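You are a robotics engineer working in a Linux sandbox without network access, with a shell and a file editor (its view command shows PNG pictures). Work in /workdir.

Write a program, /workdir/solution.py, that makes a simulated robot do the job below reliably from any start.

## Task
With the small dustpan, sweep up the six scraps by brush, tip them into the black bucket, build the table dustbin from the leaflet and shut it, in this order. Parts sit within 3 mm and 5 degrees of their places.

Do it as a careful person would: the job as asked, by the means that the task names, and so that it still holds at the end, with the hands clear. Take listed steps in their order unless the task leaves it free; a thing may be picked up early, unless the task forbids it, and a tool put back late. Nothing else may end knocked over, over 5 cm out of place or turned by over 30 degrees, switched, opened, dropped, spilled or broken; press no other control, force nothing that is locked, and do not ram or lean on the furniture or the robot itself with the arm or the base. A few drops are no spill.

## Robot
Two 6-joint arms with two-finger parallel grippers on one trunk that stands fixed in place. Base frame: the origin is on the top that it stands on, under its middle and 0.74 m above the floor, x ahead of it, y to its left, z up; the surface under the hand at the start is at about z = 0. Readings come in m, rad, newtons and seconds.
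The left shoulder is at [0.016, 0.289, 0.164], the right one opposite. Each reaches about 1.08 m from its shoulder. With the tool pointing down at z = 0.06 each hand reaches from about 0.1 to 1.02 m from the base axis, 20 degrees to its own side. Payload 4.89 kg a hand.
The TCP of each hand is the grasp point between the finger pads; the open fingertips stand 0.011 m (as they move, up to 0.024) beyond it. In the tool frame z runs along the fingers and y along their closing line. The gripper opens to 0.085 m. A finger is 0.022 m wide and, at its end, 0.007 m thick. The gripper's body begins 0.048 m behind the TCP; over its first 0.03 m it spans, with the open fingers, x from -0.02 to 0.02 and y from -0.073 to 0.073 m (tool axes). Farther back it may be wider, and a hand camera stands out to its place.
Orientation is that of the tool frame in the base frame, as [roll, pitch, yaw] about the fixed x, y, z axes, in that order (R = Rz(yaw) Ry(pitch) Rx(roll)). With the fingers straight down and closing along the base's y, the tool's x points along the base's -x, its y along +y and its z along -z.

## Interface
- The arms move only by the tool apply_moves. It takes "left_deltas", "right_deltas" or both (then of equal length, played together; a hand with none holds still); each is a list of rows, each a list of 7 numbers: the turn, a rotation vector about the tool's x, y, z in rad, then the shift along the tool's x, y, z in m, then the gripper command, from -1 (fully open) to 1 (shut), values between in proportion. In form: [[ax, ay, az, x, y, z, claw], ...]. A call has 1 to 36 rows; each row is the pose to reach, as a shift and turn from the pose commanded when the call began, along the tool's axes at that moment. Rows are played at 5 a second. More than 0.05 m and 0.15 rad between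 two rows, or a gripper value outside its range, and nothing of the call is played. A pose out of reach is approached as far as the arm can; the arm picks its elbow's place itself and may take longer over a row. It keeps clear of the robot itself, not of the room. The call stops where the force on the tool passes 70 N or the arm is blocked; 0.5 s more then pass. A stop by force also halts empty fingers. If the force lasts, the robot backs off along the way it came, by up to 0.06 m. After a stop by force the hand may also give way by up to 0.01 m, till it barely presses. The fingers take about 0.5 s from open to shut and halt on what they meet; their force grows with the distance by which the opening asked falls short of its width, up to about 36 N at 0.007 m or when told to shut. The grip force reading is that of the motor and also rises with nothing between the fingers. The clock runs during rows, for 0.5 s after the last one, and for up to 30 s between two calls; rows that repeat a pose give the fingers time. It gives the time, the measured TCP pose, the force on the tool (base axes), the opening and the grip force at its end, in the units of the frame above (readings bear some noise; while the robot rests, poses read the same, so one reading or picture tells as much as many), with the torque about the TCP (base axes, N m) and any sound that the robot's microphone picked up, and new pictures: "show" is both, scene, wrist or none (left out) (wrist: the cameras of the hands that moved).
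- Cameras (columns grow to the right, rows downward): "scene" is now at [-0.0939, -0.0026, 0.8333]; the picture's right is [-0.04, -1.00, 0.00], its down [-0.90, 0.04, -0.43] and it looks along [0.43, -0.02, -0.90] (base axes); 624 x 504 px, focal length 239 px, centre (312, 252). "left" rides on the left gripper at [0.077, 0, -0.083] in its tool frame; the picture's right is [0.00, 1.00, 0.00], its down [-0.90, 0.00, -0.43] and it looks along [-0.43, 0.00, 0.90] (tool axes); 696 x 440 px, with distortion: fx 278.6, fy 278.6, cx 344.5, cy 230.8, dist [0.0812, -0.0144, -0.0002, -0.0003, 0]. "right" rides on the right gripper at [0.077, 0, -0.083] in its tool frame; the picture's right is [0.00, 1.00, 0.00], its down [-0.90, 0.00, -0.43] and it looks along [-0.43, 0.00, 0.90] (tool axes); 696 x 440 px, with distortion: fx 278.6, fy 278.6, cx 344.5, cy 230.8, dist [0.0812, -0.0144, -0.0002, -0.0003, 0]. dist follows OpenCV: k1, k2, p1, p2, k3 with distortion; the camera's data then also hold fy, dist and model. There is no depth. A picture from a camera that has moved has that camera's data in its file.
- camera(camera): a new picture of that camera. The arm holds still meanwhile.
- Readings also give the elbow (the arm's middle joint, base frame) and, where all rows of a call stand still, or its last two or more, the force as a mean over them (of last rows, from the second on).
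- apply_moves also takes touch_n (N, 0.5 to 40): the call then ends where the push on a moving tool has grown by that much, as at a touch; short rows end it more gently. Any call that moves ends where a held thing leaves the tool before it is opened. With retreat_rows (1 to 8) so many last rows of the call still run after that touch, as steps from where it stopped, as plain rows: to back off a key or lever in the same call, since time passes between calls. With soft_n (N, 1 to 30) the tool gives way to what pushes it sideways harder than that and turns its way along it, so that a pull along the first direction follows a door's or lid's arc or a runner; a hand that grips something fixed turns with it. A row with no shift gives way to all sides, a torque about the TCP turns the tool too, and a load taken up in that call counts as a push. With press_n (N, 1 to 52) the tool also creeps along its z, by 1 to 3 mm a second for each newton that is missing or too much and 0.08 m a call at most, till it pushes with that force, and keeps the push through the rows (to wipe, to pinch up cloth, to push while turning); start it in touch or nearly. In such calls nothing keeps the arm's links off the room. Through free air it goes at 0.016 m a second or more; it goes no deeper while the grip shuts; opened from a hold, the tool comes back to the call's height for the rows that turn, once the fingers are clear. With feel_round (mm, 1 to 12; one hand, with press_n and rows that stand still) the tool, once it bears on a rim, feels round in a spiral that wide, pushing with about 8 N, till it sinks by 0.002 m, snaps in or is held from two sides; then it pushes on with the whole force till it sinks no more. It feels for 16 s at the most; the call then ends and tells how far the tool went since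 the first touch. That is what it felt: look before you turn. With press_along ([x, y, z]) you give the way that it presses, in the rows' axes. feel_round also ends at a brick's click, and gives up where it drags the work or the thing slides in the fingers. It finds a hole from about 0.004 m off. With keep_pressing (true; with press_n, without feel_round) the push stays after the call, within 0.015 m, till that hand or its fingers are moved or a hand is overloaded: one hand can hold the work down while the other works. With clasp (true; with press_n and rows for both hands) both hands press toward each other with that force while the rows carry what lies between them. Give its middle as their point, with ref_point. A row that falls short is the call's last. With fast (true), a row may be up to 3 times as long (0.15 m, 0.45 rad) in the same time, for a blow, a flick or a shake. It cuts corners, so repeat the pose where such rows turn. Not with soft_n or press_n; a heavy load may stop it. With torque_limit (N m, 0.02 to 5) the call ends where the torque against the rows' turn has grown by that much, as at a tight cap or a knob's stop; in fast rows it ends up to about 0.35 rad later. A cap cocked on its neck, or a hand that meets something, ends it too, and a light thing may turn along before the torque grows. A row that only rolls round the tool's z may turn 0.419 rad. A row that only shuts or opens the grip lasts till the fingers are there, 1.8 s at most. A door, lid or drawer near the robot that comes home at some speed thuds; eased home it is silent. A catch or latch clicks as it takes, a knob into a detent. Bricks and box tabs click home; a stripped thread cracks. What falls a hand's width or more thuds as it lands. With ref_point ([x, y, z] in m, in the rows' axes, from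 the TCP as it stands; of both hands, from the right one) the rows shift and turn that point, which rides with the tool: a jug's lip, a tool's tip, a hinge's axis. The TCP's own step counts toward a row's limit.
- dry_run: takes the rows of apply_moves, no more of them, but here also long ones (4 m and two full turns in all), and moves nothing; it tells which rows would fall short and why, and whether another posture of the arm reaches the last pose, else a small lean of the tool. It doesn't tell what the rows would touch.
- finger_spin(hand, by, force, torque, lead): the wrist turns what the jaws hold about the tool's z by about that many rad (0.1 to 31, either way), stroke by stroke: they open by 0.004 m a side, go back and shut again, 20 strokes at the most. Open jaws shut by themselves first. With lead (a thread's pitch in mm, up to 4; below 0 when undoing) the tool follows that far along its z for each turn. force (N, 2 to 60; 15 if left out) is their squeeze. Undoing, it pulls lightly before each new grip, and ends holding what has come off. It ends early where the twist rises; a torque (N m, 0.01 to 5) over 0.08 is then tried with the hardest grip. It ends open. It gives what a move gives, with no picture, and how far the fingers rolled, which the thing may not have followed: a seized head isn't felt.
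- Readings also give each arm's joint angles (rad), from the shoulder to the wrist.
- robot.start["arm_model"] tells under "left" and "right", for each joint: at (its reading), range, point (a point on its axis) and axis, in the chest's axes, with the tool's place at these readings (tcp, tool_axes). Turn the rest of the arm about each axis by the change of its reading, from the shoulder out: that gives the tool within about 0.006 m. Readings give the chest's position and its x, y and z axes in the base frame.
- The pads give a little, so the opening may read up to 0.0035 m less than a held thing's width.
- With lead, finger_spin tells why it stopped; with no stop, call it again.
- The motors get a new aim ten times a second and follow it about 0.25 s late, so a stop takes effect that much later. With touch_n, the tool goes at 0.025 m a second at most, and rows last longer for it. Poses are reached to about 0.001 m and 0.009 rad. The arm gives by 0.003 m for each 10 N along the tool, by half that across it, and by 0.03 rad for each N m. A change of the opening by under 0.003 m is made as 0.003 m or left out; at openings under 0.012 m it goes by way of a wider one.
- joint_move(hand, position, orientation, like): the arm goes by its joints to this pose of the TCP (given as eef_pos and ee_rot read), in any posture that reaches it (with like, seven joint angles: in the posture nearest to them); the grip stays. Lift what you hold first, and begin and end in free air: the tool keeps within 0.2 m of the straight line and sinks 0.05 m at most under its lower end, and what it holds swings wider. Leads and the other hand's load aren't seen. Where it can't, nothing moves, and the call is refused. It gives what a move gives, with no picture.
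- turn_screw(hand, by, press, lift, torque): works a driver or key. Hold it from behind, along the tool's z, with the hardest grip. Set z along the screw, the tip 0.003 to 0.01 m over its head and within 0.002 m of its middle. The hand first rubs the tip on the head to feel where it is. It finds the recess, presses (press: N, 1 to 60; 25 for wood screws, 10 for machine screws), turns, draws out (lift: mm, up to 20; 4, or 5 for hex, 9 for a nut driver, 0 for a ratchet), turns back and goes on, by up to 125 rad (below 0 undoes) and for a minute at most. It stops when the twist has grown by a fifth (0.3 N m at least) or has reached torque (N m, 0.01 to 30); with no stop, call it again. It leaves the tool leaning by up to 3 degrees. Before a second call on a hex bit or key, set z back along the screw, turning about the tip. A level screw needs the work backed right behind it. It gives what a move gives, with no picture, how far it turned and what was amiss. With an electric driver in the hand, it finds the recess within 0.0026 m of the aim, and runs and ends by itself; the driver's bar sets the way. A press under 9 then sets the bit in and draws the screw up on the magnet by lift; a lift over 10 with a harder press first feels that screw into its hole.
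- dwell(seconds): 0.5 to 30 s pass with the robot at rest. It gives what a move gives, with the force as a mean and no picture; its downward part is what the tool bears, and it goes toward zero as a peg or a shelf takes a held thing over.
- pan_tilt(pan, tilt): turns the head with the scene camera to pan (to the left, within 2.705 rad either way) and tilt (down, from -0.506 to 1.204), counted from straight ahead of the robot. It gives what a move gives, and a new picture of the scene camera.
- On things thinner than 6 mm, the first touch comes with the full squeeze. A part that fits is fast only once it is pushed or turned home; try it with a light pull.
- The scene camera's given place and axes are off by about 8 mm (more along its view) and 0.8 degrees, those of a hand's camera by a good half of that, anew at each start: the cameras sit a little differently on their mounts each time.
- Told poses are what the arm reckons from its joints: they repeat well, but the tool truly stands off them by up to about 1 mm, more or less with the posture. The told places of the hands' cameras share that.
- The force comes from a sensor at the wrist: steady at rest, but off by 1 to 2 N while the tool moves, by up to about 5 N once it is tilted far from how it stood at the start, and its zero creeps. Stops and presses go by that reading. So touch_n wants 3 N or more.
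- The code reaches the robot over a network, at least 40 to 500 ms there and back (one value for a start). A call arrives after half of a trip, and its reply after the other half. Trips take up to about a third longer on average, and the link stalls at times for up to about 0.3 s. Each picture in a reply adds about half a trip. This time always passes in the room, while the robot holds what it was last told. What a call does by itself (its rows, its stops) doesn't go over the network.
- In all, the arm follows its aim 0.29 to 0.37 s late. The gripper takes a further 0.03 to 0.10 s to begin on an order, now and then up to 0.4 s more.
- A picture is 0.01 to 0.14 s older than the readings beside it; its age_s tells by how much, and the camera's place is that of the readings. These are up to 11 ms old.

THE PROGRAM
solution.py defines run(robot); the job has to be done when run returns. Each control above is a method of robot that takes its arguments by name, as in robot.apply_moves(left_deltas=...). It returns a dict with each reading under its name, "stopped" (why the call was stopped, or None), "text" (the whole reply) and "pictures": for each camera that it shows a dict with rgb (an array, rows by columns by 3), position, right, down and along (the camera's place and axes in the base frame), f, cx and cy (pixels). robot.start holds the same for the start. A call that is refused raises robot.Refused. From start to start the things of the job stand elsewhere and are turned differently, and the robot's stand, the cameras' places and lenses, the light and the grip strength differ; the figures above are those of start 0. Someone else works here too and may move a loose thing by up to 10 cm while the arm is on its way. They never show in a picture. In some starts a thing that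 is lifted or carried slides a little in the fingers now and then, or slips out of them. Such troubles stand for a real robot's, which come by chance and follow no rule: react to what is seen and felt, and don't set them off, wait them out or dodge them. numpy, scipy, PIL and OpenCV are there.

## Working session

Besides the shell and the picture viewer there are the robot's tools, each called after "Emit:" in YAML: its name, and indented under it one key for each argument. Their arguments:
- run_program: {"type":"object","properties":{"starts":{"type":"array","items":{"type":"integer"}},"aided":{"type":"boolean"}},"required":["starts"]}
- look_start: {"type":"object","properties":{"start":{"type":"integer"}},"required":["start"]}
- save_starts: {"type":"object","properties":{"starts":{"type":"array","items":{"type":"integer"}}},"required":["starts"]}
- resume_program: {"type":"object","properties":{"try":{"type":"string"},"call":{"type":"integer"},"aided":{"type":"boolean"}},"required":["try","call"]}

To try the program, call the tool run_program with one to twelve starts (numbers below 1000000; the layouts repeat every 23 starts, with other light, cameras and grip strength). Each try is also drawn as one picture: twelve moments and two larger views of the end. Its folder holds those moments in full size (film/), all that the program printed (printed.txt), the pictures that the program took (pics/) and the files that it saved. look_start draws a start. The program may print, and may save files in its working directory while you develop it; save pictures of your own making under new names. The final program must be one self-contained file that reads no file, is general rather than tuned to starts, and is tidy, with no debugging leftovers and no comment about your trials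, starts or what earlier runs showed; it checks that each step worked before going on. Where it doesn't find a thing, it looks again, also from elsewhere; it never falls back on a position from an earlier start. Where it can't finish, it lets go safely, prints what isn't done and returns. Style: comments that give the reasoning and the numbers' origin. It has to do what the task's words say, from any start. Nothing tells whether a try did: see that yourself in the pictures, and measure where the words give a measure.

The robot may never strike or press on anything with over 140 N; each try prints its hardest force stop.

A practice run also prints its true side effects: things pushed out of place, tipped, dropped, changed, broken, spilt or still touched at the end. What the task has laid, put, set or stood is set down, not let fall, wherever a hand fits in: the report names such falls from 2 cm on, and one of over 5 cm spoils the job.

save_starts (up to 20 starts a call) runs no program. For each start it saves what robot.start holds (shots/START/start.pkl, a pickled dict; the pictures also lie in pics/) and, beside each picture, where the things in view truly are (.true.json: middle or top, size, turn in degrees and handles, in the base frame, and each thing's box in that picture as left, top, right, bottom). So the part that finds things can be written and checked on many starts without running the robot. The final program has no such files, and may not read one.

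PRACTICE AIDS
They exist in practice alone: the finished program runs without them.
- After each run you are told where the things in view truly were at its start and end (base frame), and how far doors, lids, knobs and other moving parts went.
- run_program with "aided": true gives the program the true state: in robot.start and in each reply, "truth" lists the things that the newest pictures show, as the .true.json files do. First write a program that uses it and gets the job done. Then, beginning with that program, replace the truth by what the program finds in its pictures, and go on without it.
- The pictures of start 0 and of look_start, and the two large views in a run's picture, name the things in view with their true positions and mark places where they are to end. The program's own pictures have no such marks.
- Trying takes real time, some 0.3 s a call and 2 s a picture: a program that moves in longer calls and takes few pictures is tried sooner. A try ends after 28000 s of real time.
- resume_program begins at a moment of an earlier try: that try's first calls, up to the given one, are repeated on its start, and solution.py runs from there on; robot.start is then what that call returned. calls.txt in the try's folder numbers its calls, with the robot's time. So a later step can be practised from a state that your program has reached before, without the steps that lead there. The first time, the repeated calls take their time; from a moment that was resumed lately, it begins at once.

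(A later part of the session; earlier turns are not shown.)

View /workdir/pics/t.png

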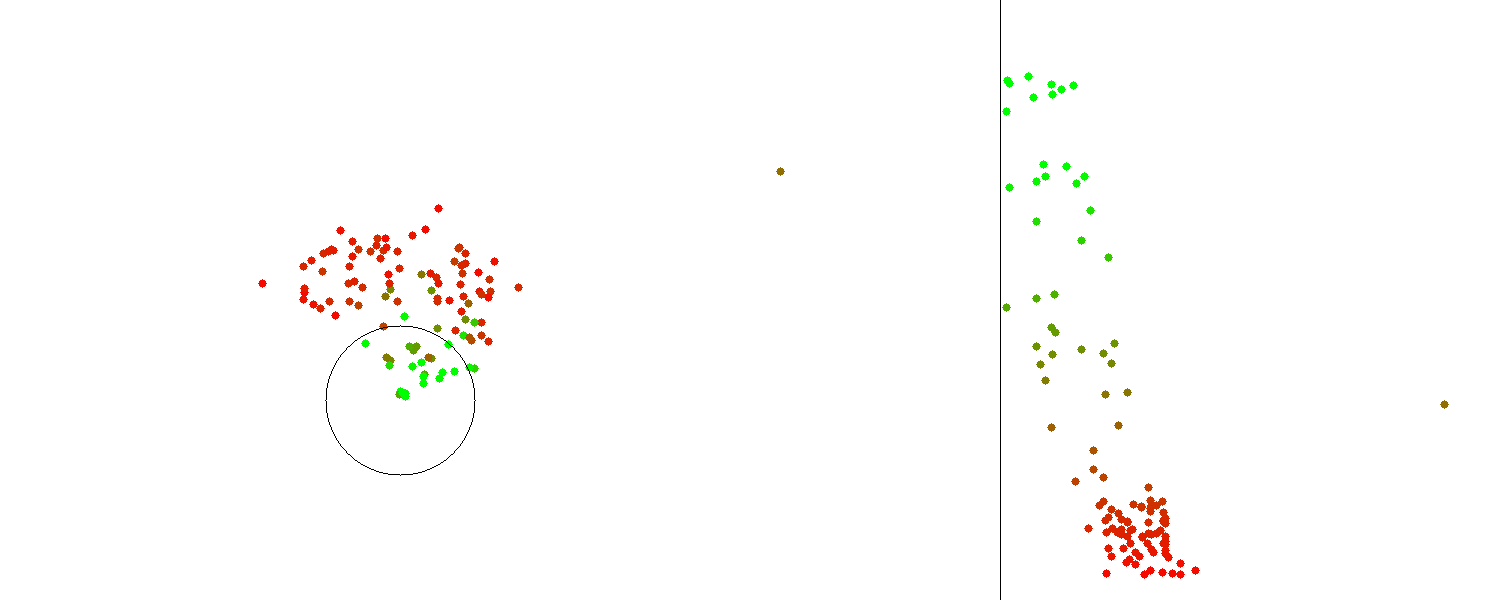

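```bash
mkdir -p /workdir/src; cd /workdir/src
cat > 10_geometry.py <<'E'
import itertools
import math

import cv2
import numpy as np
from scipy import ndimage, optimize, sparse
from scipy.spatial.transform import Rotation

HANDS = ("left", "right")
OTHER = {"left": "right", "right": "left"}
MM = 0.001
DEG = math.pi / 180
RANDOM = np.random.default_rng(0)


class Trouble(Exception):
    """A step did not work out; the text says what was seen or felt."""


# ---------------------------------------------------------------------------------------
# Geometry. A pose is a 4 x 4 matrix; lengths are in metres and angles in radians.
# ---------------------------------------------------------------------------------------

def shift(x=0.0, y=0.0, z=0.0):
    pose = np.eye(4)
    pose[:3, 3] = x, y, z
    return pose


def turn(x=0.0, y=0.0, z=0.0):
    """The turn with this rotation vector."""
    pose = np.eye(4)
    pose[:3, :3] = cv2.Rodrigues(np.array([x, y, z], float))[0]
    return pose


def flat(x, y, yaw, z=0.0):
    return shift(x, y, z) @ turn(z=yaw)


def nudge(six):
    """A small motion, given as a shift and a rotation vector."""
    return shift(*six[:3]) @ turn(*six[3:])


def inverse(pose):
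    return np.linalg.inv(pose)


def apply(pose, points):
    return np.asarray(points) @ pose[:3, :3].T + pose[:3, 3]


def rotvec(pose):
    return Rotation.from_matrix(pose[..., :3, :3]).as_rotvec()


def yaw_of(pose):
    return math.atan2(pose[1, 0] - pose[0, 1], pose[0, 0] + pose[1, 1])


def tilt_of(pose):
    return math.acos(np.clip(pose[2, 2], -1, 1))


def wrap(angle, period=2 * math.pi):
    return (angle + period / 2) % period - period / 2


def apart(a, b):
    """The distance and the angle between two poses."""
    return np.linalg.norm(a[:3, 3] - b[:3, 3]), np.linalg.norm(rotvec(inverse(a) @ b))


def line(a, b, step=0.02, angle_step=0.1):
    """Poses on the straight way from a (left out) to b."""
    distance, angle = apart(a, b)
    count = max(1, math.ceil(max(distance / step, angle / angle_step) - 1e-9))
    part = np.arange(1, count + 1)[:, None] / count
    poses = np.tile(np.eye(4), (count, 1, 1))
    poses[:, :3, :3] = a[:3, :3] @ Rotation.from_rotvec(part * rotvec(inverse(a) @ b)).as_matrix()
    poses[:, :3, 3] = a[:3, 3] + part * (b[:3, 3] - a[:3, 3])
    return poses


def lines(poses, step=0.02, angle_step=0.1):
    return np.concatenate([line(a, b, step, angle_step) for a, b in zip(poses, poses[1:])])


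def dot(a, b):
    return (a * b).sum(-1)


def norm(a):
    return np.sqrt(dot(a, a))


DOWN = np.diag([-1.0, 1.0, -1.0, 1.0])   # fingers down, closing along y, camera toward -x


E
cat > 20_body.py <<'E'
# ---------------------------------------------------------------------------------------
# The robot's body. The link lengths are those of robot.start["arm_model"]; the left arm is
# the mirror image of the right one. The robot keeps clear only of itself, so the arms are
# modelled as chains of balls to keep them off the room and the things.
# ---------------------------------------------------------------------------------------

MIRROR = {"left": np.array([1.0, -1.0, 1.0]), "right": np.ones(3)}
SHOULDER = np.array([0.06, -0.42, 0.1638])
UPPER_ARM, FOREARM, SIDE_STEP, WRIST_LINK, HAND_LENGTH = 0.425, 0.392, 0.134, 0.1, 0.242
# Joint ranges less a reserve. The elbow is stopped by the upper arm at 2.78 rad, and both it
# and the fifth joint are kept off their stretched positions, where the arm is hard to steer.
JOINT_LOW = np.array([-2.9, -1.55, 0.30, -1.05, 0.35, -2.98])
JOINT_HIGH = np.array([2.9, 1.85, 2.75, 4.65, 2.79, 2.98])
FULL_GAP = 0.085
UP = np.array([0.0, 0.0, 1.0])


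def tip_reach(gap):
    """How far the fingertips stand beyond the TCP. The fingers swing on 57 mm links, from
    11 mm when open to 24 mm when shut."""
    return math.sqrt(0.0571 ** 2 - (gap / 2 - 0.0049) ** 2) - 0.0325


def joints(hand, poses):
    """Joint angles for tool poses (elbow up), and how far each lies inside the ranges."""
    x, z = poses[:, :3, 0] * MIRROR[hand], poses[:, :3, 2] * MIRROR[hand]
    wrist = poses[:, :3, 3] * MIRROR[hand] - HAND_LENGTH * z - SHOULDER
    radius = np.maximum(np.hypot(wrist[:, 0], wrist[:, 1]), SIDE_STEP)
    q1 = np.arctan2(wrist[:, 1], wrist[:, 0]) - np.arcsin(SIDE_STEP / radius)
    ahead = np.stack([np.cos(q1), np.sin(q1), 0 * q1], 1)
    inward = np.cross(UP, ahead)
    link = np.cross(z, inward)
    q5 = np.arctan2(norm(link), dot(z, inward))
    link /= norm(link)[:, None] + 1e-12
    out, high = dot(wrist - WRIST_LINK * link, ahead), (wrist - WRIST_LINK * link)[:, 2]
    cosine = (out ** 2 + high ** 2 - UPPER_ARM ** 2 - FOREARM ** 2) / (2 * UPPER_ARM * FOREARM)
    q3 = np.arccos(np.clip(cosine, -1, 1))
    q2 = np.arctan2(out, high) - np.arctan2(FOREARM * np.sin(q3), UPPER_ARM + FOREARM * np.cos(q3))
    q4 = q2 + q3 + np.arctan2(link[:, 2], dot(link, ahead))
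    q6 = np.arctan2(-dot(x, np.cross(z, link)), -dot(x, link))
    angles = np.stack([q1, q2, q3, q4, q5, q6], 1)
    reserve = np.minimum(angles - JOINT_LOW, JOINT_HIGH - angles).min(1)
    return angles, np.minimum(reserve, 10 * (radius - SIDE_STEP - 0.015))


def arm_balls(hand, poses, angles):
    """Centres (pose, ball, xyz) and radii of the balls round the arm's links, base first."""
    q1, q2, q3 = angles[:, :1], angles[:, 1:2], angles[:, 2:3]
    ahead = np.concatenate([np.cos(q1), np.sin(q1), 0 * q1], 1)
    inward = np.cross(UP, ahead)
    shoulder = SHOULDER + 0 * ahead
    elbow = shoulder + UPPER_ARM * (np.sin(q2) * ahead + np.cos(q2) * UP)
    joint4 = elbow + FOREARM * (np.sin(q2 + q3) * ahead + np.cos(q2 + q3) * UP)
    z = poses[:, :3, 2] * MIRROR[hand]
    wrist = poses[:, :3, 3] * MIRROR[hand] - HAND_LENGTH * z
    links = ((shoulder - 0.15 * UP, shoulder + 0.02 * UP, 0.064, 4),
             (shoulder + 0.05 * inward, shoulder + 0.158 * inward, 0.06, 5),
             (shoulder + 0.138 * inward, elbow + 0.138 * inward, 0.053, 11),
             (elbow + 0.02 * inward, elbow + 0.147 * inward, 0.058, 4),
             (elbow + 0.007 * inward, joint4 + 0.007 * inward, 0.042, 10),
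             (joint4 - 0.013 * inward, joint4 + 0.127 * inward, 0.043, 4),
             (joint4 + SIDE_STEP * inward, wrist, 0.043, 3),
             (wrist - 0.02 * z, wrist + 0.13 * z, 0.043, 6))
    centres = [a[:, None] + (b - a)[:, None] * np.linspace(0, 1, n)[:, None] for a, b, _, n in links]
    radii = np.concatenate([np.full(n, radius) for _, _, radius, n in links])
    return np.concatenate(centres, 1) * MIRROR[hand], radii


LOWER_ARM = slice(0, 20)     # base, shoulder and upper arm among the arm's balls
FOREARM_BALLS = slice(24, 31)
WRIST_BALLS = slice(38, 47)


def hand_balls(gap):
    """Balls (x, y, z, radius) round the gripper and its camera, in the tool frame."""
    tip, face = tip_reach(gap), gap / 2
    balls = [(0, 0, -0.098, 0.036), (0, 0.026, -0.088, 0.024), (0, -0.026, -0.088, 0.024),
             (0.077, 0, -0.095, 0.026), (0.05, 0, -0.112, 0.022)]
    for side in (-1, 1):
        for back in (0.0035, 0.009, 0.015):       # the pad: 22 mm wide and 7 mm thick
            balls += [(x, side * (face + 0.0035), tip - back, 0.0038) for x in (-0.008, -0.003, 0.003, 0.008)]
        for x in (-1, 1):                         # the links behind the pad bulge outward
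            balls += [(x * 0.0055, side * (face + 0.006), tip - 0.024, 0.006),
                      (x * 0.0055, side * (face + 0.007), tip - 0.034, 0.007),
                      (x * 0.010, side * (face + 0.009), tip - 0.046, 0.009),
                      (x * 0.007, side * (face + 0.023), tip - 0.052, 0.009),
                      (x * 0.007, side * (0.4 * face + 0.043), 0.5 * tip - 0.062, 0.012),
                      (x * 0.007, side * 0.054, 1.5 * tip - 0.102, 0.014)]
    return np.array(balls)


# The camera mast: its foot at the origin, and the pole 0.1 m behind that.
MAST = np.array([(0, 0, 0.01, 0.052), (0, 0, 0.05, 0.05), (-0.05, 0, 0.07, 0.035)]
                + [(-0.1, 0, z, 0.028) for z in np.arange(0.08, 0.85, 0.04)])


def carried(poses, balls):
    """Centres (pose, ball, xyz) of balls that ride with the tool."""
    return balls[:, :3] @ poses[:, :3, :3].transpose(0, 2, 1) + poses[:, None, :3, 3]


def ball_gaps(a, a_radii, b, b_radii):
    """For each pose the least gap between two sets of balls; b may be the same for all poses."""
    square = dot(a, a)[..., :, None] + dot(b, b)[..., None, :] - 2 * a @ np.swapaxes(b, -1, -2)
    return (np.sqrt(np.maximum(square, 0)) - a_radii[:, None] - b_radii).min((-1, -2))


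def swing(hand, a, b, winding=0):
    """Poses from a (left out) to b, along which the base joint turns one way only, so that
    the low shoulder sweeps no farther than it does at the ends. The tool turns about the
    vertical (winding adds full turns to that), which keeps a level load level."""
    ends = np.stack([a, b])
    q1 = joints(hand, ends)[0][:, 0]
    wrist = (ends[:, :3, 3] - HAND_LENGTH * ends[:, :3, 2]) * MIRROR[hand] - SHOULDER
    out = np.sqrt(np.maximum(dot(wrist[:, :2], wrist[:, :2]) - SIDE_STEP ** 2, 0))
    yaw = yaw_of(b @ inverse(a)) + 2 * math.pi * winding
    lean = rotvec(inverse(a) @ turn(z=-yaw) @ b)
    way = math.hypot(np.ptp(q1) * (out.max() + 0.1), norm(wrist[1] - wrist[0])) + HAND_LENGTH * norm(lean)
    count = max(2, math.ceil(max(way / 0.02, math.hypot(yaw, norm(lean)) / 0.05)))
    part = np.arange(1, count + 1) / count
    q, r, high = (v[0] + part * (v[1] - v[0]) for v in (q1, out, wrist[:, 2]))
    centre = np.stack([r * np.cos(q) - SIDE_STEP * np.sin(q), r * np.sin(q) + SIDE_STEP * np.cos(q), high], 1)
    poses = np.tile(np.eye(4), (count, 1, 1))
    poses[:, :3, :3] = (Rotation.from_rotvec(part[:, None] * yaw * UP).as_matrix() @ a[:3, :3]
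                        @ Rotation.from_rotvec(part[:, None] * lean).as_matrix())
    poses[:, :3, 3] = (centre + SHOULDER) * MIRROR[hand] + HAND_LENGTH * poses[:, :3, 2]
    poses[-1] = b
    return poses


E
cat > 30_rig.py <<'E'
# ---------------------------------------------------------------------------------------
# Driving the robot.
# ---------------------------------------------------------------------------------------

def mount_as_told():
    """The hand camera (x right, y down, z along) in the tool frame, as the task gives it."""
    return shift(0.077, 0, -0.083) @ turn(y=-CAMERA_LEAN) @ turn(z=math.pi / 2)


CAMERA_LEAN = math.atan2(0.43, 0.903)


class Rig:
    """Keeps the commanded poses, since rows count from those and not from the readings."""

    def __init__(self, robot):
        self.robot = robot
        self.reading = robot.start
        self.aim = {hand: self.pose(hand) for hand in HANDS}
        self.claw = {hand: -1.0 for hand in HANDS}
        self.mount = {hand: mount_as_told() for hand in HANDS}
        self.heard = []

    def pose(self, hand):
        pose = shift(*self.reading[hand + "_eef_pos"])
        pose[:3, :3] = Rotation.from_euler("xyz", self.reading[hand + "_ee_rot"]).as_matrix()
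        return pose

    def gap(self, hand):
        return self.reading[hand + "_finger_gap"]

    def force(self, hand):
        return np.array(self.reading[hand + "_force"])

    def rows(self, hand, poses, start=None):
        steps = inverse(self.aim[hand] if start is None else start) @ np.asarray(poses)
        return np.column_stack([rotvec(steps), steps[:, :3, 3], np.full(len(steps), self.claw[hand])]).tolist()

    def note(self, reply):
        self.reading = reply
        self.heard += [text for text in reply["text"].lower().splitlines() if text.startswith("sound")]
        return reply["stopped"]

    def play(self, hand, poses, **options):
        """Plays one row a pose. Returns why the robot stopped, or None."""
        for first in range(0, len(poses), 36):
            chunk = poses[first:first + 36]
            stopped = self.note(self.robot.apply_moves(**{hand + "_deltas": self.rows(hand, chunk)}, **options))
            if stopped:
                self.aim[hand] = self.pose(hand)
                return stopped
            self.aim[hand] = chunk[-1].copy()
        return None

    def follow(self, hand, path, pace=1.0, **options):
        """Runs along a path at this share of the top speed (a row may be 0.05 m and 0.15 rad),
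        with a soft start and stop."""
        path = np.concatenate([self.aim[hand][None], path])
        steps = inverse(path[:-1]) @ path[1:]
        cost = np.maximum(norm(steps[:, :3, 3]) / 0.047, norm(rotvec(steps)) / 0.14) / pace
        clock = np.concatenate([[0], np.cumsum(cost + 1e-9)])
        count = math.ceil(clock[-1]) + (2 if clock[-1] > 1.5 else 0)
        speed = np.minimum(1, np.minimum(np.arange(1, count + 1), np.arange(count, 0, -1)) / 2.5)
        rows = []
        for at in np.cumsum(speed) / speed.sum() * clock[-1]:
            i = min(np.searchsorted(clock, at, side="right") - 1, len(steps) - 1)
            part = (at - clock[i]) / (clock[i + 1] - clock[i])
            rows.append(path[i] @ nudge(part * np.concatenate([steps[i, :3, 3], rotvec(steps[i])])))
        return self.play(hand, rows, **options)

    def glide(self, hand, goal, pace=1.0, **options):
        return self.follow(hand, goal[None], pace, **options)

    def rest(self, hand, rows=1):
        return self.play(hand, [self.aim[hand]] * rows)

    def grip(self, hand, gap):
        """Asks for this opening; 0 is the hardest grip."""
        self.claw[hand] = float(np.clip(1 - 2 * gap / FULL_GAP, -1, 1))
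        self.rest(hand, 3)
        return self.gap(hand)


E
cd /workdir; cat > build.py <<'E'
import glob,sys
src=''.join(open(f).read() for f in sorted(glob.glob('/workdir/src/*.py')))
extra=''.join('\n'+open(f).read() for f in sys.argv[1:])
open('/workdir/solution.py','w').write(src+extra)
compile(src+extra,'solution.py','exec')
open('/workdir/dev/lib.py','w').write(src)
print(len(src.splitlines()),'lines')
E
cat > dev/x_survey.py <<'E'
import pickle
def camera_at(x,y,z,heading,pitch):
    return flat(x,y,heading*DEG,z) @ turn(y=CAMERA_LEAN-pitch*DEG) @ DOWN @ shift(-0.077,0,0.083)
VIEWS={'right':[(0.30,-0.36,0.42,0,10),(0.36,-0.10,0.40,0,45),(0.36,-0.20,0.42,80,20),(0.42,-0.08,0.42,160,15),(0.30,0.05,0.40,-80,20),(0.22,-0.12,0.36,0,5)],
       'left':[(0.32,0.24,0.42,0,10),(0.36,0.10,0.40,0,45),(0.36,0.20,0.42,-80,20),(0.42,0.12,0.42,-160,15),(0.32,0.14,0.42,80,25),(0.22,0.08,0.40,0,5)]}
PARK={'right':shift(0.42,-0.40,0.38)@DOWN,'left':shift(0.45,0.27,0.38)@DOWN}
def go(rig,h,T):
    best=None
    for w in (0,1,-1):
        P=swing(h,rig.aim[h],T,w); q,r=joints(h,P)
        if r.min()>0 and np.abs(np.diff(q[:,5])).max()<1: best=P;break
    if best is None: print('no path',h,T[:3,3]); return
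    st=rig.follow(h,best)
    print(h,st,np.round(apart(rig.pose(h),T),4),np.round(q[-1],2))
def run(robot):
    rig=Rig(robot); out=[]
    for h in HANDS:
        a=rig.aim[h].copy(); a[2,3]=max(a[2,3],0.34); rig.glide(h,a)
    for h in HANDS: go(rig,h,PARK[h])
    def shot(c):
        r=robot.camera(camera=c); out.append((c,r['pictures'][c],r.get('truth'),dict(rig.reading,pictures=None,truth=None)))
    shot('scene')
    for h in ('right','left'):
        for v in VIEWS[h]:
            go(rig,h,camera_at(*v)); shot(h)
        go(rig,h,PARK[h])
    pickle.dump(out,open('survey.pkl','wb'))
E
python3 build.py dev/x_survey.py; python3 - <<'E'
import sys; sys.path.insert(0,'/workdir')
from solution import *
np.set_printoptions(precision=2,suppress=True)
for h in HANDS:
    for v in VIEWS[h]:
        T=camera_at(*v)[None]; q,r=joints(h,T); c,rad=arm_balls(h,T,q)
        print(h,v,T[0,:3,3],q[0],r,(c[0]+rad[:,None]).max(0))
    print(joints(h,PARK[h][None]))
print(mount_as_told(),tip_reach(.085),tip_reach(0))
st=pickle.load(open('/workdir/shots/0/start.pkl','rb'))
class R: start=st
rig=Rig(R); print(joints('left',rig.aim['left'][None]),st['left_joint angles'])
p=st['pictures']['left']; C=np.eye(4); C[:3]=np.column_stack([p['right'],p['down'],p['along'],p['position']]); np.set_printoptions(precision=4); print(inverse(rig.aim['left'])@C)
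E
```

```text
313 lines
left (0.32, 0.24, 0.42, 0, 10) [0.37 0.24 0.32] [ 0.12 -0.22  1.79  1.3   1.54  0.11] [0.96] [0.48 0.48 0.64]
left (0.36, 0.1, 0.4, 0, 45) [0.46 0.1  0.35] [ 0.49 -0.13  1.8   1.98  1.73  0.46] [0.95] [0.47 0.49 0.64]
left (0.36, 0.2, 0.42, -80, 20) [0.37 0.13 0.33] [ 0.47 -0.16  1.75  1.53  1.65 -0.92] [1.] [0.42 0.49 0.64]
left (0.42, 0.12, 0.42, -160, 15) [0.36 0.1  0.32] [ 0.59 -0.2   1.85  1.75  1.72 -2.21] [0.77] [0.39 0.51 0.64]
left (0.32, 0.14, 0.42, 80, 25) [0.33 0.22 0.34] [ 0.23 -0.43  1.93  1.5   1.56  1.63] [0.82] [0.38 0.5  0.64]
left (0.22, 0.08, 0.4, 0, 5) [0.26 0.08 0.3 ] [ 0.56 -0.14  1.8   1.35  1.38  0.53] [0.95] [0.4  0.49 0.64]
(array([[ 0.04, -0.22,  1.68,  1.46,  1.57,  0.04]]), array([1.07]))
right (0.3, -0.36, 0.42, 0, 10) [ 0.35 -0.36  0.32] [-0.21 -0.37  1.89  1.26  1.63 -0.21] [0.86] [ 0.46 -0.19  0.62]
right (0.36, -0.1, 0.4, 0, 45) [ 0.46 -0.1   0.35] [ 0.49 -0.13  1.8   1.98  1.73  0.46] [0.95] [ 0.47 -0.06  0.64]
right (0.36, -0.2, 0.42, 80, 20) [ 0.37 -0.13  0.33] [ 0.47 -0.16  1.75  1.53  1.65 -0.92] [1.] [ 0.42 -0.06  0.64]
right (0.42, -0.08, 0.42, 160, 15) [ 0.36 -0.06  0.32] [ 0.67 -0.12  1.78  1.75  1.73 -2.13] [0.85] [0.39 0.   0.64]
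right (0.3, 0.05, 0.4, -80, 20) [ 0.31 -0.02  0.31] [ 0.68 -0.12  1.79  1.72  1.49  2.08] [0.9] [0.37 0.01 0.64]
right (0.22, -0.12, 0.36, 0, 5) [ 0.26 -0.12  0.26] [ 0.48 -0.21  1.95  1.42  1.41  0.45] [0.8] [ 0.4  -0.08  0.64]
(array([[-0.33, -0.37,  1.78,  1.41,  1.57, -0.33]]), array([0.97]))
[[ 0.   -0.9  -0.43  0.08]
 [ 1.    0.    0.    0.  ]
 [ 0.   -0.43  0.9  -0.08]
 [ 0.    0.    0.    1.  ]] 0.010472665730671162 0.024389366317441076
(array([[0.33, 0.17, 1.48, 1.65, 1.57, 0.33]]), array([1.18])) [0.328, 0.169, 0.0, 1.478, 1.649, 1.571, 0.328]
[[-0.0005 -0.9029 -0.4299  0.0765]
 [ 1.     -0.0001 -0.001  -0.0003]
 [ 0.0008 -0.4299  0.9029 -0.0831]
 [ 0.      0.      0.      1.    ]]
```

```bash
cd /workdir; python3 - <<'E'
import sys; sys.path.insert(0,'/workdir')
from solution import *
np.set_printoptions(precision=5,suppress=True)
for h in HANDS:
  M=[]
  for s in range(23):
    st=pickle.load(open(f'/workdir/shots/{s}/start.pkl','rb'))
    class R: start=st
    rig=Rig(R); p=st['pictures'][h]; C=np.eye(4); C[:3]=np.column_stack([p['right'],p['down'],p['along'],p['position']]); m=inverse(rig.aim[h])@C
    M.append([*m[:3,3],math.atan2(-m[0,2],m[2,2]),p['f'],p['cx'],p['cy'],*p['dist'][:2]])
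  print(np.mean(M,0),np.std(M,0))
E
```

```text
[  0.07682   0.00002  -0.08314   0.44493 278.6     344.5     230.8
   0.0812   -0.0144 ] [0.00051 0.00055 0.00016 0.00108 0.      0.      0.      0.      0.     ]
[  0.07691  -0.00003  -0.0826    0.44503 278.6     344.5     230.8
   0.0812   -0.0144 ] [0.00017 0.0002  0.00012 0.00138 0.      0.      0.      0.      0.     ]
```

Emit:
run_program:
  starts: [0,1,2,3,4,5,6,7,8,9,10,11]
  aided: true

```text
start 0: the program ran to its end; ended at 55 s after 31 calls; force stops 0; side effects: none; picture: runs/008_start0/film.png
truly, at the start (base frame, m): small dustpan middle [0.251, -0.421, 0.02], turned 37.0 degrees; black bucket middle [0.264, 0.343, 0.057], turned -178.0 degrees; bin plinth middle [0.195, -0.018, 0.011], turned -175.0 degrees; small bag roll middle [0.338, 0.001, 0.013], turned -141.0 degrees; small bag roll middle [0.451, -0.056, 0.013], turned 103.0 degrees; charcoal pod middle [0.357, 0.184, 0.012], turned 12.0 degrees; liner hoop middle [0.444, 0.058, 0.006], turned -84.0 degrees; bin shell middle [0.146, 0.156, 0.069], turned 50.0 degrees; lid collar middle [0.502, 0.404, 0.018], turned 39.0 degrees; brush comb middle [0.453, -0.117, 0.011], turned 1.0 degrees; brush hook middle [0.458, -0.225, 0.012], turned 180.0 degrees; label clip middle [0.443, -0.381, 0.009], turned -169.0 degrees; hand brush middle [0.435, -0.292, 0.042], turned -10.0 degrees; bristles middle [0.433, -0.301, 0.015], turned to -0.0 degrees (shut -45.0, open 45.0); bristles middle [0.436, -0.284, 0.015], turned to -0.0 degrees (shut -45.0, open 45.0); leaflet middle [0.625, 0.004, 0.133], turned -91.0 degrees
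truly, at the end (base frame, m): small dustpan middle [0.251, -0.421, 0.02], turned 37.0 degrees; black bucket middle [0.264, 0.343, 0.057], turned -178.0 degrees; bin plinth middle [0.195, -0.018, 0.011], turned -175.0 degrees; small bag roll middle [0.338, 0.001, 0.013], turned -141.0 degrees; small bag roll middle [0.451, -0.056, 0.013], turned 103.0 degrees; charcoal pod middle [0.357, 0.184, 0.012], turned 12.0 degrees; liner hoop middle [0.444, 0.058, 0.006], turned -84.0 degrees; bin shell middle [0.146, 0.156, 0.069], turned 50.0 degrees; lid collar middle [0.502, 0.404, 0.018], turned 39.0 degrees; brush comb middle [0.453, -0.117, 0.011], turned 1.0 degrees; brush hook middle [0.458, -0.225, 0.012], turned 180.0 degrees; label clip middle [0.443, -0.381, 0.009], turned -169.0 degrees; table bin lid middle [0.457, 0.458, 0.085], turned to 96.0 degrees (shut 0.0, open 96.0); hand brush middle [0.435, -0.292, 0.042], turned -10.0 degrees; bristles middle [0.433, -0.301, 0.015], turned to -0.0 degrees (shut -45.0, open 45.0); bristles middle [0.436, -0.284, 0.015], turned to -0.0 degrees (shut -45.0, open 45.0)
truly, parts that move: bristles turns from -45 (shut) to 45 (open) degrees: -0 at the start, -0 to -0 on the way, -0 at the end; bristles turns from -45 (shut) to 45 (open) degrees: -0 at the start, -0 to -0 on the way, -0 at the end; table bin lid turns from 0 (shut) to 96 (open) degrees: 96 at the start, 96 to 96 on the way, 96 at the end; bristles turns from -45 (shut) to 45 (open) degrees: -0 at the start, -0 to -0 on the way, -0 at the end
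left None [0.0005 0.0026] [ 0.04 -0.22  1.68  1.46  1.57  0.04]
right None [0.0008 0.0062] [-0.33 -0.37  1.78  1.41  1.57 -0.33]
right None [0.0006 0.002 ] [-0.21 -0.37  1.89  1.26  1.63 -0.21]
right None [0.0007 0.0021] [ 0.49 -0.13  1.8   1.98  1.73  0.46]
right None [0.0003 0.0049] [ 0.47 -0.16  1.75  1.53  1.65 -0.92]
right None [0.0003 0.0024] [ 0.67 -0.12  1.78  1.75  1.73 -2.13]
right None [0.0006 0.0033] [ 0.68 -0.12  1.79  1.72  1.49  2.08]
right None [0.0006 0.0041] [ 0.48 -0.21  1.95  1.42  1.41  0.45]
right None [0.0006 0.0043] [-0.33 -0.37  1.78  1.41  1.57 -0.33]
left None [0.0008 0.0046] [ 0.12 -0.22  1.79  1.3   1.54  0.11]
left None [0.0006 0.0039] [ 0.49 -0.13  1.8   1.98  1.73  0.46]
left None [0.0008 0.0032] [ 0.47 -0.16  1.75  1.53  1.65 -0.92]
left None [0.0006 0.0039] [ 0.59 -0.2   1.85  1.75  1.72 -2.21]
left None [0.0003 0.0056] [ 0.23 -0.43  1.93  1.5   1.56  1.63]
left None [0.0009 0.0019] [ 0.56 -0.14  1.8   1.35  1.38  0.53]
left None [0.0007 0.003 ] [ 0.04 -0.22  1.68  1.46  1.57  0.04]

start 1: the program ran to its end; ended at 56 s after 31 calls; force stops 0; side effects: none; picture: runs/008_start1/film.png
truly, at the start (base frame, m): small dustpan middle [0.251, -0.41, 0.02], turned -141.0 degrees; black bucket middle [0.232, 0.412, 0.057], turned -2.0 degrees; bin plinth middle [0.305, 0.031, 0.011], turned 102.0 degrees; small bag roll middle [0.42, -0.019, 0.013], turned 123.0 degrees; small bag roll middle [0.109, -0.07, 0.013], turned -85.0 degrees; charcoal pod middle [0.348, 0.179, 0.012], turned -18.0 degrees; liner hoop middle [0.367, 0.279, 0.006], turned -84.0 degrees; bin shell middle [0.257, 0.175, 0.069], turned 156.0 degrees; lid collar middle [0.426, 0.459, 0.018], turned -164.0 degrees; brush comb middle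 [0.368, 0.144, 0.008], turned -56.0 degrees; brush hook middle [0.454, -0.143, 0.012], turned -46.0 degrees; label clip middle [0.462, -0.337, 0.009], turned -35.0 degrees; hand brush middle [0.435, -0.242, 0.042], turned -10.0 degrees; bristles middle [0.436, -0.234, 0.015], turned to -0.0 degrees (shut -45.0, open 45.0); leaflet middle [0.609, 0.049, 0.133], turned -90.0 degrees; table bin lid middle [0.445, 0.392, 0.085], turned to 96.0 degrees (shut 0.0, open 96.0)
truly, at the end (base frame, m): small dustpan middle [0.251, -0.41, 0.02], turned -141.0 degrees; black bucket middle [0.232, 0.412, 0.057], turned -2.0 degrees; bin plinth middle [0.305, 0.031, 0.011], turned 102.0 degrees; small bag roll middle [0.42, -0.019, 0.013], turned 123.0 degrees; small bag roll middle [0.109, -0.07, 0.013], turned -85.0 degrees; charcoal pod middle [0.348, 0.179, 0.012], turned -18.0 degrees; liner hoop middle [0.367, 0.279, 0.006], turned -84.0 degrees; bin shell middle [0.257, 0.175, 0.069], turned 156.0 degrees; lid collar middle [0.426, 0.459, 0.018], turned -164.0 degrees; brush comb middle [0.368, 0.144, 0.008], turned -56.0 degrees; brush hook middle [0.454, -0.143, 0.012], turned -46.0 degrees; label clip middle [0.462, -0.337, 0.009], turned -35.0 degrees; table bin lid middle [0.445, 0.392, 0.085], turned to 96.0 degrees (shut 0.0, open 96.0); hand brush middle [0.435, -0.242, 0.042], turned -10.0 degrees; bristles middle [0.433, -0.251, 0.015], turned to -0.0 degrees (shut -45.0, open 45.0); bristles middle [0.436, -0.234, 0.015], turned to -0.0 degrees (shut -45.0, open 45.0)
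truly, parts that move: bristles turns from -45 (shut) to 45 (open) degrees: -0 at the start, -0 to -0 on the way, -0 at the end; table bin lid turns from 0 (shut) to 96 (open) degrees: 96 at the start, 96 to 96 on the way, 96 at the end; bristles turns from -45 (shut) to 45 (open) degrees: -0 at the start, -0 to -0 on the way, -0 at the end; bristles turns from -45 (shut) to 45 (open) degrees: -0 at the start, -0 to -0 on the way, -0 at the end
left None [0.0008 0.0026] [ 0.04 -0.22  1.68  1.46  1.57  0.04]
right None [0.0008 0.0026] [-0.33 -0.37  1.78  1.41  1.57 -0.33]
right None [0.0004 0.0061] [-0.21 -0.37  1.89  1.26  1.63 -0.21]
right None [0.0008 0.0031] [ 0.49 -0.13  1.8   1.98  1.73  0.46]
right None [0.0005 0.0028] [ 0.47 -0.16  1.75  1.53  1.65 -0.92]
right None [0.0004 0.0032] [ 0.67 -0.12  1.78  1.75  1.73 -2.13]
right None [0.0009 0.0029] [ 0.68 -0.12  1.79  1.72  1.49  2.08]
right None [0.0003 0.0054] [ 0.48 -0.21  1.95  1.42  1.41  0.45]
right None [0.0003 0.0039] [-0.33 -0.37  1.78  1.41  1.57 -0.33]
left None [0.0004 0.0007] [ 0.12 -0.22  1.79  1.3   1.54  0.11]
left None [0.001  0.0054] [ 0.49 -0.13  1.8   1.98  1.73  0.46]
left None [0.0004 0.0039] [ 0.47 -0.16  1.75  1.53  1.65 -0.92]
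left None [0.0004 0.0033] [ 0.59 -0.2   1.85  1.75  1.72 -2.21]
left None [0.0007 0.0033] [ 0.23 -0.43  1.93  1.5   1.56  1.63]
left None [0.0003 0.0039] [ 0.56 -0.14  1.8   1.35  1.38  0.53]
left None [0.001  0.0038] [ 0.04 -0.22  1.68  1.46  1.57  0.04]

start 2: the program ran to its end; ended at 54 s after 31 calls; force stops 0; side effects: none; picture: runs/008_start2/film.png
truly, at the start (base frame, m): small dustpan middle [0.277, -0.431, 0.02], turned 163.0 degrees; black bucket middle [0.258, 0.391, 0.057], turned 120.0 degrees; bin plinth middle [0.218, 0.0, 0.011], turned -125.0 degrees; small bag roll middle [0.356, 0.044, 0.013], turned -116.0 degrees; small bag roll middle [0.367, -0.257, 0.013], turned -55.0 degrees; charcoal pod middle [0.367, 0.3, 0.012], turned -115.0 degrees; liner hoop middle [0.401, 0.17, 0.006], turned -110.0 degrees; bin shell middle [0.245, 0.188, 0.069], turned 87.0 degrees; lid collar middle [0.536, 0.39, 0.018], turned 161.0 degrees; brush comb middle [0.438, -0.235, 0.011], turned -85.0 degrees; brush hook middle [0.397, -0.028, 0.012], turned 20.0 degrees; label clip middle [0.361, -0.094, 0.009], turned 104.0 degrees; leaflet middle [0.614, 0.018, 0.133], turned -90.0 degrees; table bin lid middle [0.513, 0.323, 0.085], turned to 96.0 degrees (shut 0.0, open 96.0); hand brush middle [0.435, -0.292, 0.042], turned -10.0 degrees; bristles middle [0.433, -0.301, 0.015], turned to -0.0 degrees (shut -45.0, open 45.0)
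truly, at the end (base frame, m): small dustpan middle [0.277, -0.431, 0.02], turned 163.0 degrees; black bucket middle [0.258, 0.391, 0.057], turned 120.0 degrees; bin plinth middle [0.218, 0.0, 0.011], turned -125.0 degrees; small bag roll middle [0.356, 0.044, 0.013], turned -116.0 degrees; small bag roll middle [0.367, -0.257, 0.013], turned -55.0 degrees; charcoal pod middle [0.367, 0.3, 0.012], turned -115.0 degrees; liner hoop middle [0.401, 0.17, 0.006], turned -110.0 degrees; bin shell middle [0.245, 0.188, 0.069], turned 87.0 degrees; lid collar middle [0.536, 0.39, 0.018], turned 161.0 degrees; brush comb middle [0.438, -0.235, 0.011], turned -85.0 degrees; brush hook middle [0.397, -0.028, 0.012], turned 20.0 degrees; label clip middle [0.361, -0.094, 0.009], turned 104.0 degrees; table bin lid middle [0.513, 0.323, 0.085], turned to 96.0 degrees (shut 0.0, open 96.0); hand brush middle [0.435, -0.292, 0.042], turned -10.0 degrees; bristles middle [0.433, -0.301, 0.015], turned to -0.0 degrees (shut -45.0, open 45.0); bristles middle [0.436, -0.284, 0.015], turned to -0.0 degrees (shut -45.0, open 45.0)
truly, parts that move: table bin lid turns from 0 (shut) to 96 (open) degrees: 96 at the start, 96 to 96 on the way, 96 at the end; bristles turns from -45 (shut) to 45 (open) degrees: -0 at the start, -0 to -0 on the way, -0 at the end; bristles turns from -45 (shut) to 45 (open) degrees: -0 at the start, -0 to -0 on the way, -0 at the end; bristles turns from -45 (shut) to 45 (open) degrees: -0 at the start, -0 to -0 on the way, -0 at the end
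left None [0.0003 0.0044] [ 0.04 -0.22  1.68  1.46  1.57  0.04]
right None [0.0005 0.0008] [-0.33 -0.37  1.78  1.41  1.57 -0.33]
right None [0.0003 0.0013] [-0.21 -0.37  1.89  1.26  1.63 -0.21]
right None [0.0008 0.0048] [ 0.49 -0.13  1.8   1.98  1.73  0.46]
right None [0.0004 0.0017] [ 0.47 -0.16  1.75  1.53  1.65 -0.92]
right None [0.0003 0.0047] [ 0.67 -0.12  1.78  1.75  1.73 -2.13]
right None [0.0002 0.0054] [ 0.68 -0.12  1.79  1.72  1.49  2.08]
right None [0.0006 0.0034] [ 0.48 -0.21  1.95  1.42  1.41  0.45]
right None [0.0002 0.003 ] [-0.33 -0.37  1.78  1.41  1.57 -0.33]
left None [0.0008 0.0046] [ 0.12 -0.22  1.79  1.3   1.54  0.11]
left None [0.0004 0.0059] [ 0.49 -0.13  1.8   1.98  1.73  0.46]
left None [0.0004 0.005 ] [ 0.47 -0.16  1.75  1.53  1.65 -0.92]
left None [0.0002 0.0024] [ 0.59 -0.2   1.85  1.75  1.72 -2.21]
left None [0.0002 0.003 ] [ 0.23 -0.43  1.93  1.5   1.56  1.63]
left None [0.0002 0.0035] [ 0.56 -0.14  1.8   1.35  1.38  0.53]
left None [0.0004 0.0038] [ 0.04 -0.22  1.68  1.46  1.57  0.04]

start 3: the program ran to its end; ended at 63 s after 31 calls; force stops 0; side effects: none; picture: runs/008_start3/film.png
truly, at the start (base frame, m): small dustpan middle [0.23, -0.369, 0.02], turned -37.0 degrees; black bucket middle [0.226, 0.39, 0.057], turned 167.0 degrees; bin plinth middle [0.265, -0.009, 0.011], turned 171.0 degrees; small bag roll middle [0.398, 0.09, 0.013], turned -171.0 degrees; small bag roll middle [0.326, 0.274, 0.013], turned -170.0 degrees; charcoal pod middle [0.39, -0.03, 0.012], turned 177.0 degrees; liner hoop middle [0.458, 0.147, 0.006], turned -84.0 degrees; bin shell middle [0.304, 0.108, 0.069], turned -25.0 degrees; lid collar middle [0.461, 0.42, 0.018], turned 20.0 degrees; brush comb middle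 [0.516, -0.265, 0.011], turned -44.0 degrees; brush hook middle [0.465, 0.027, 0.012], turned -171.0 degrees; label clip middle [0.372, -0.148, 0.009], turned 173.0 degrees; hand brush middle [0.435, -0.292, 0.042], turned -10.0 degrees; leaflet middle [0.614, 0.018, 0.133], turned -90.0 degrees; table bin lid middle [0.437, 0.486, 0.085], turned to 96.0 degrees (shut 0.0, open 96.0); bristles middle [0.436, -0.284, 0.015], turned to -0.0 degrees (shut -45.0, open 45.0)
truly, at the end (base frame, m): small dustpan middle [0.23, -0.369, 0.02], turned -37.0 degrees; black bucket middle [0.226, 0.39, 0.057], turned 167.0 degrees; bin plinth middle [0.265, -0.009, 0.011], turned 171.0 degrees; small bag roll middle [0.398, 0.09, 0.013], turned -171.0 degrees; small bag roll middle [0.326, 0.274, 0.013], turned -170.0 degrees; charcoal pod middle [0.39, -0.03, 0.012], turned 177.0 degrees; liner hoop middle [0.458, 0.147, 0.006], turned -84.0 degrees; bin shell middle [0.304, 0.108, 0.069], turned -25.0 degrees; lid collar middle [0.461, 0.42, 0.018], turned 20.0 degrees; brush comb middle [0.516, -0.265, 0.011], turned -44.0 degrees; brush hook middle [0.465, 0.027, 0.012], turned -171.0 degrees; label clip middle [0.372, -0.148, 0.009], turned 173.0 degrees; hand brush middle [0.435, -0.292, 0.042], turned -10.0 degrees; table bin lid middle [0.437, 0.486, 0.085], turned to 96.0 degrees (shut 0.0, open 96.0); bristles middle [0.433, -0.301, 0.015], turned to -0.0 degrees (shut -45.0, open 45.0); bristles middle [0.436, -0.284, 0.015], turned to -0.0 degrees (shut -45.0, open 45.0)
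truly, parts that move: table bin lid turns from 0 (shut) to 96 (open) degrees: 96 at the start, 96 to 96 on the way, 96 at the end; bristles turns from -45 (shut) to 45 (open) degrees: -0 at the start, -0 to -0 on the way, -0 at the end; bristles turns from -45 (shut) to 45 (open) degrees: -0 at the start, -0 to -0 on the way, -0 at the end; bristles turns from -45 (shut) to 45 (open) degrees: -0 at the start, -0 to -0 on the way, -0 at the end
left None [0.0003 0.0036] [ 0.04 -0.22  1.68  1.46  1.57  0.04]
right None [0.0008 0.0026] [-0.33 -0.37  1.78  1.41  1.57 -0.33]
right None [0.0011 0.0049] [-0.21 -0.37  1.89  1.26  1.63 -0.21]
right None [0.0003 0.0035] [ 0.49 -0.13  1.8   1.98  1.73  0.46]
right None [0.0006 0.0016] [ 0.47 -0.16  1.75  1.53  1.65 -0.92]
right None [0.001  0.0036] [ 0.67 -0.12  1.78  1.75  1.73 -2.13]
right None [0.0003 0.0047] [ 0.68 -0.12  1.79  1.72  1.49  2.08]
right None [0.0005 0.0046] [ 0.48 -0.21  1.95  1.42  1.41  0.45]
right None [0.0009 0.0049] [-0.33 -0.37  1.78  1.41  1.57 -0.33]
left None [0.0005 0.003 ] [ 0.12 -0.22  1.79  1.3   1.54  0.11]
left None [0.0007 0.0033] [ 0.49 -0.13  1.8   1.98  1.73  0.46]
left None [0.0005 0.0047] [ 0.47 -0.16  1.75  1.53  1.65 -0.92]
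left None [0.0005 0.0021] [ 0.59 -0.2   1.85  1.75  1.72 -2.21]
left None [0.0008 0.0039] [ 0.23 -0.43  1.93  1.5   1.56  1.63]
left None [0.0005 0.0017] [ 0.56 -0.14  1.8   1.35  1.38  0.53]
left None [0.0005 0.0026] [ 0.04 -0.22  1.68  1.46  1.57  0.04]

start 4: the program ran to its end; ended at 59 s after 31 calls; force stops 0; side effects: none; picture: runs/008_start4/film.png
truly, at the start (base frame, m): small dustpan middle [0.133, -0.637, 0.02], turned 75.0 degrees; black bucket middle [0.202, 0.244, 0.057], turned 133.0 degrees; bin plinth middle [0.149, -0.18, 0.011], turned 64.0 degrees; small bag roll middle [0.41, -0.307, 0.013], turned 62.0 degrees; small bag roll middle [0.309, -0.225, 0.013], turned 167.0 degrees; charcoal pod middle [0.367, -0.498, 0.012], turned -169.0 degrees; liner hoop middle [0.393, -0.023, 0.006], turned -88.0 degrees; bin shell middle [0.149, 0.048, 0.069], turned 137.0 degrees; lid collar middle [0.458, 0.222, 0.018], turned 25.0 degrees; brush comb middle [0.309, -0.549, 0.011], turned -120.0 degrees; label clip middle [0.294, -0.096, 0.009], turned -150.0 degrees; leaflet middle [0.565, -0.158, 0.133], turned -89.0 degrees; hand brush middle [0.385, -0.442, 0.042], turned -10.0 degrees; bristles middle [0.386, -0.434, 0.015], turned to -0.0 degrees (shut -45.0, open 45.0); table bin lid middle [0.429, 0.285, 0.085], turned to 96.0 degrees (shut 0.0, open 96.0)
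truly, at the end (base frame, m): black bucket middle [0.202, 0.244, 0.057], turned 133.0 degrees; bin plinth middle [0.149, -0.18, 0.011], turned 64.0 degrees; small bag roll middle [0.41, -0.307, 0.013], turned 62.0 degrees; small bag roll middle [0.309, -0.225, 0.013], turned 167.0 degrees; charcoal pod middle [0.367, -0.498, 0.012], turned -169.0 degrees; liner hoop middle [0.393, -0.023, 0.006], turned -88.0 degrees; bin shell middle [0.149, 0.048, 0.069], turned 137.0 degrees; lid collar middle [0.458, 0.222, 0.018], turned 25.0 degrees; brush comb middle [0.309, -0.549, 0.011], turned -120.0 degrees; label clip middle [0.294, -0.096, 0.009], turned -150.0 degrees; table bin lid middle [0.429, 0.285, 0.085], turned to 96.0 degrees (shut 0.0, open 96.0); hand brush middle [0.385, -0.442, 0.042], turned -10.0 degrees; bristles middle [0.386, -0.434, 0.015], turned to -0.0 degrees (shut -45.0, open 45.0); torn wrapper corner middle [0.285, -0.408, 0.006], turned 68.0 degrees; paper crumb middle [0.28, -0.338, 0.007], turned 15.0 degrees; leaflet middle [0.565, -0.158, 0.133], turned -89.0 degrees
truly, parts that move: bristles turns from -45 (shut) to 45 (open) degrees: -0 at the start, -0 to -0 on the way, -0 at the end; table bin lid turns from 0 (shut) to 96 (open) degrees: 96 at the start, 96 to 96 on the way, 96 at the end; bristles turns from -45 (shut) to 45 (open) degrees: -0 at the start, -0 to -0 on the way, -0 at the end; bristles turns from -45 (shut) to 45 (open) degrees: -0 at the start, -0 to -0 on the way, -0 at the end
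left None [0.0004 0.0041] [ 0.04 -0.22  1.68  1.46  1.57  0.04]
right None [0.0006 0.0023] [-0.33 -0.37  1.78  1.41  1.57 -0.33]
right None [0.0004 0.0045] [-0.21 -0.37  1.89  1.26  1.63 -0.21]
right None [0.0005 0.0021] [ 0.49 -0.13  1.8   1.98  1.73  0.46]
right None [0.0006 0.0048] [ 0.47 -0.16  1.75  1.53  1.65 -0.92]
right None [0.0009 0.0064] [ 0.67 -0.12  1.78  1.75  1.73 -2.13]
right None [0.0009 0.0023] [ 0.68 -0.12  1.79  1.72  1.49  2.08]
right None [0.0004 0.0012] [ 0.48 -0.21  1.95  1.42  1.41  0.45]
right None [0.0007 0.0071] [-0.33 -0.37  1.78  1.41  1.57 -0.33]
left None [0.0007 0.0044] [ 0.12 -0.22  1.79  1.3   1.54  0.11]
left None [0.0009 0.0021] [ 0.49 -0.13  1.8   1.98  1.73  0.46]
left None [0.0008 0.0034] [ 0.47 -0.16  1.75  1.53  1.65 -0.92]
left None [0.0003 0.0021] [ 0.59 -0.2   1.85  1.75  1.72 -2.21]
left None [0.0003 0.0059] [ 0.23 -0.43  1.93  1.5   1.56  1.63]
left None [0.0003 0.0054] [ 0.56 -0.14  1.8   1.35  1.38  0.53]
left None [0.0004 0.0069] [ 0.04 -0.22  1.68  1.46  1.57  0.04]

start 5: the program ran to its end; ended at 63 s after 31 calls; force stops 0; side effects: none; picture: runs/008_start5/film.png
truly, at the start (base frame, m): small dustpan middle [0.195, -0.226, 0.02], turned -93.0 degrees; black bucket middle [0.323, 0.497, 0.057], turned 112.0 degrees; bin plinth middle [0.241, 0.092, 0.011], turned -156.0 degrees; small bag roll middle [0.534, -0.17, 0.013], turned -54.0 degrees; small bag roll middle [0.403, -0.121, 0.013], turned -145.0 degrees; charcoal pod middle [0.37, -0.044, 0.012], turned -15.0 degrees; liner hoop middle [0.41, 0.241, 0.006], turned -101.0 degrees; bin shell middle [0.238, 0.296, 0.069], turned -86.0 degrees; lid collar middle [0.563, 0.449, 0.018], turned 6.0 degrees; brush comb middle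 [0.356, 0.071, 0.011], turned -105.0 degrees; brush hook middle [0.381, 0.011, 0.012], turned 40.0 degrees; label clip middle [0.453, 0.072, 0.009], turned -20.0 degrees; table bin lid middle [0.556, 0.518, 0.085], turned to 96.0 degrees (shut 0.0, open 96.0); leaflet middle [0.614, 0.118, 0.133], turned -90.0 degrees; hand brush middle [0.435, -0.192, 0.042], turned -10.0 degrees; bristles middle [0.436, -0.184, 0.015], turned to -0.0 degrees (shut -45.0, open 45.0)
truly, at the end (base frame, m): small dustpan middle [0.195, -0.226, 0.02], turned -93.0 degrees; black bucket middle [0.323, 0.497, 0.057], turned 112.0 degrees; bin plinth middle [0.241, 0.092, 0.011], turned -156.0 degrees; small bag roll middle [0.534, -0.17, 0.013], turned -54.0 degrees; small bag roll middle [0.403, -0.121, 0.013], turned -145.0 degrees; charcoal pod middle [0.37, -0.044, 0.012], turned -15.0 degrees; liner hoop middle [0.41, 0.241, 0.006], turned -101.0 degrees; bin shell middle [0.238, 0.296, 0.069], turned -86.0 degrees; lid collar middle [0.563, 0.449, 0.018], turned 6.0 degrees; brush comb middle [0.356, 0.071, 0.011], turned -105.0 degrees; brush hook middle [0.381, 0.011, 0.012], turned 40.0 degrees; label clip middle [0.453, 0.072, 0.009], turned -20.0 degrees; leaflet middle [0.614, 0.118, 0.133], turned -90.0 degrees; hand brush middle [0.435, -0.192, 0.042], turned -10.0 degrees; table bin lid middle [0.556, 0.518, 0.085], turned to 96.0 degrees (shut 0.0, open 96.0); bristles middle [0.433, -0.201, 0.015], turned to -0.0 degrees (shut -45.0, open 45.0)
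truly, parts that move: table bin lid turns from 0 (shut) to 96 (open) degrees: 96 at the start, 96 to 96 on the way, 96 at the end; bristles turns from -45 (shut) to 45 (open) degrees: -0 at the start, -0 to -0 on the way, -0 at the end; bristles turns from -45 (shut) to 45 (open) degrees: -0 at the start, -0 to -0 on the way, -0 at the end; bristles turns from -45 (shut) to 45 (open) degrees: -0 at the start, -0 to -0 on the way, -0 at the end
left None [0.0004 0.003 ] [ 0.04 -0.22  1.68  1.46  1.57  0.04]
right None [0.0005 0.0026] [-0.33 -0.37  1.78  1.41  1.57 -0.33]
right None [0.0002 0.004 ] [-0.21 -0.37  1.89  1.26  1.63 -0.21]
right None [0.0004 0.0066] [ 0.49 -0.13  1.8   1.98  1.73  0.46]
right None [0.0003 0.0034] [ 0.47 -0.16  1.75  1.53  1.65 -0.92]
right None [0.0005 0.0017] [ 0.67 -0.12  1.78  1.75  1.73 -2.13]
right None [0.0007 0.0054] [ 0.68 -0.12  1.79  1.72  1.49  2.08]
right None [0.0006 0.0043] [ 0.48 -0.21  1.95  1.42  1.41  0.45]
right None [0.0002 0.0049] [-0.33 -0.37  1.78  1.41  1.57 -0.33]
left None [0.0003 0.006 ] [ 0.12 -0.22  1.79  1.3   1.54  0.11]
left None [0.0007 0.0021] [ 0.49 -0.13  1.8   1.98  1.73  0.46]
left None [0.001  0.0038] [ 0.47 -0.16  1.75  1.53  1.65 -0.92]
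left None [0.0003 0.004 ] [ 0.59 -0.2   1.85  1.75  1.72 -2.21]
left None [0.0005 0.0033] [ 0.23 -0.43  1.93  1.5   1.56  1.63]
left None [0.0011 0.006 ] [ 0.56 -0.14  1.8   1.35  1.38  0.53]
left None [0.0008 0.0047] [ 0.04 -0.22  1.68  1.46  1.57  0.04]

start 6: the program ran to its end; ended at 55 s after 31 calls; force stops 0; side effects: none; picture: runs/008_start6/film.png
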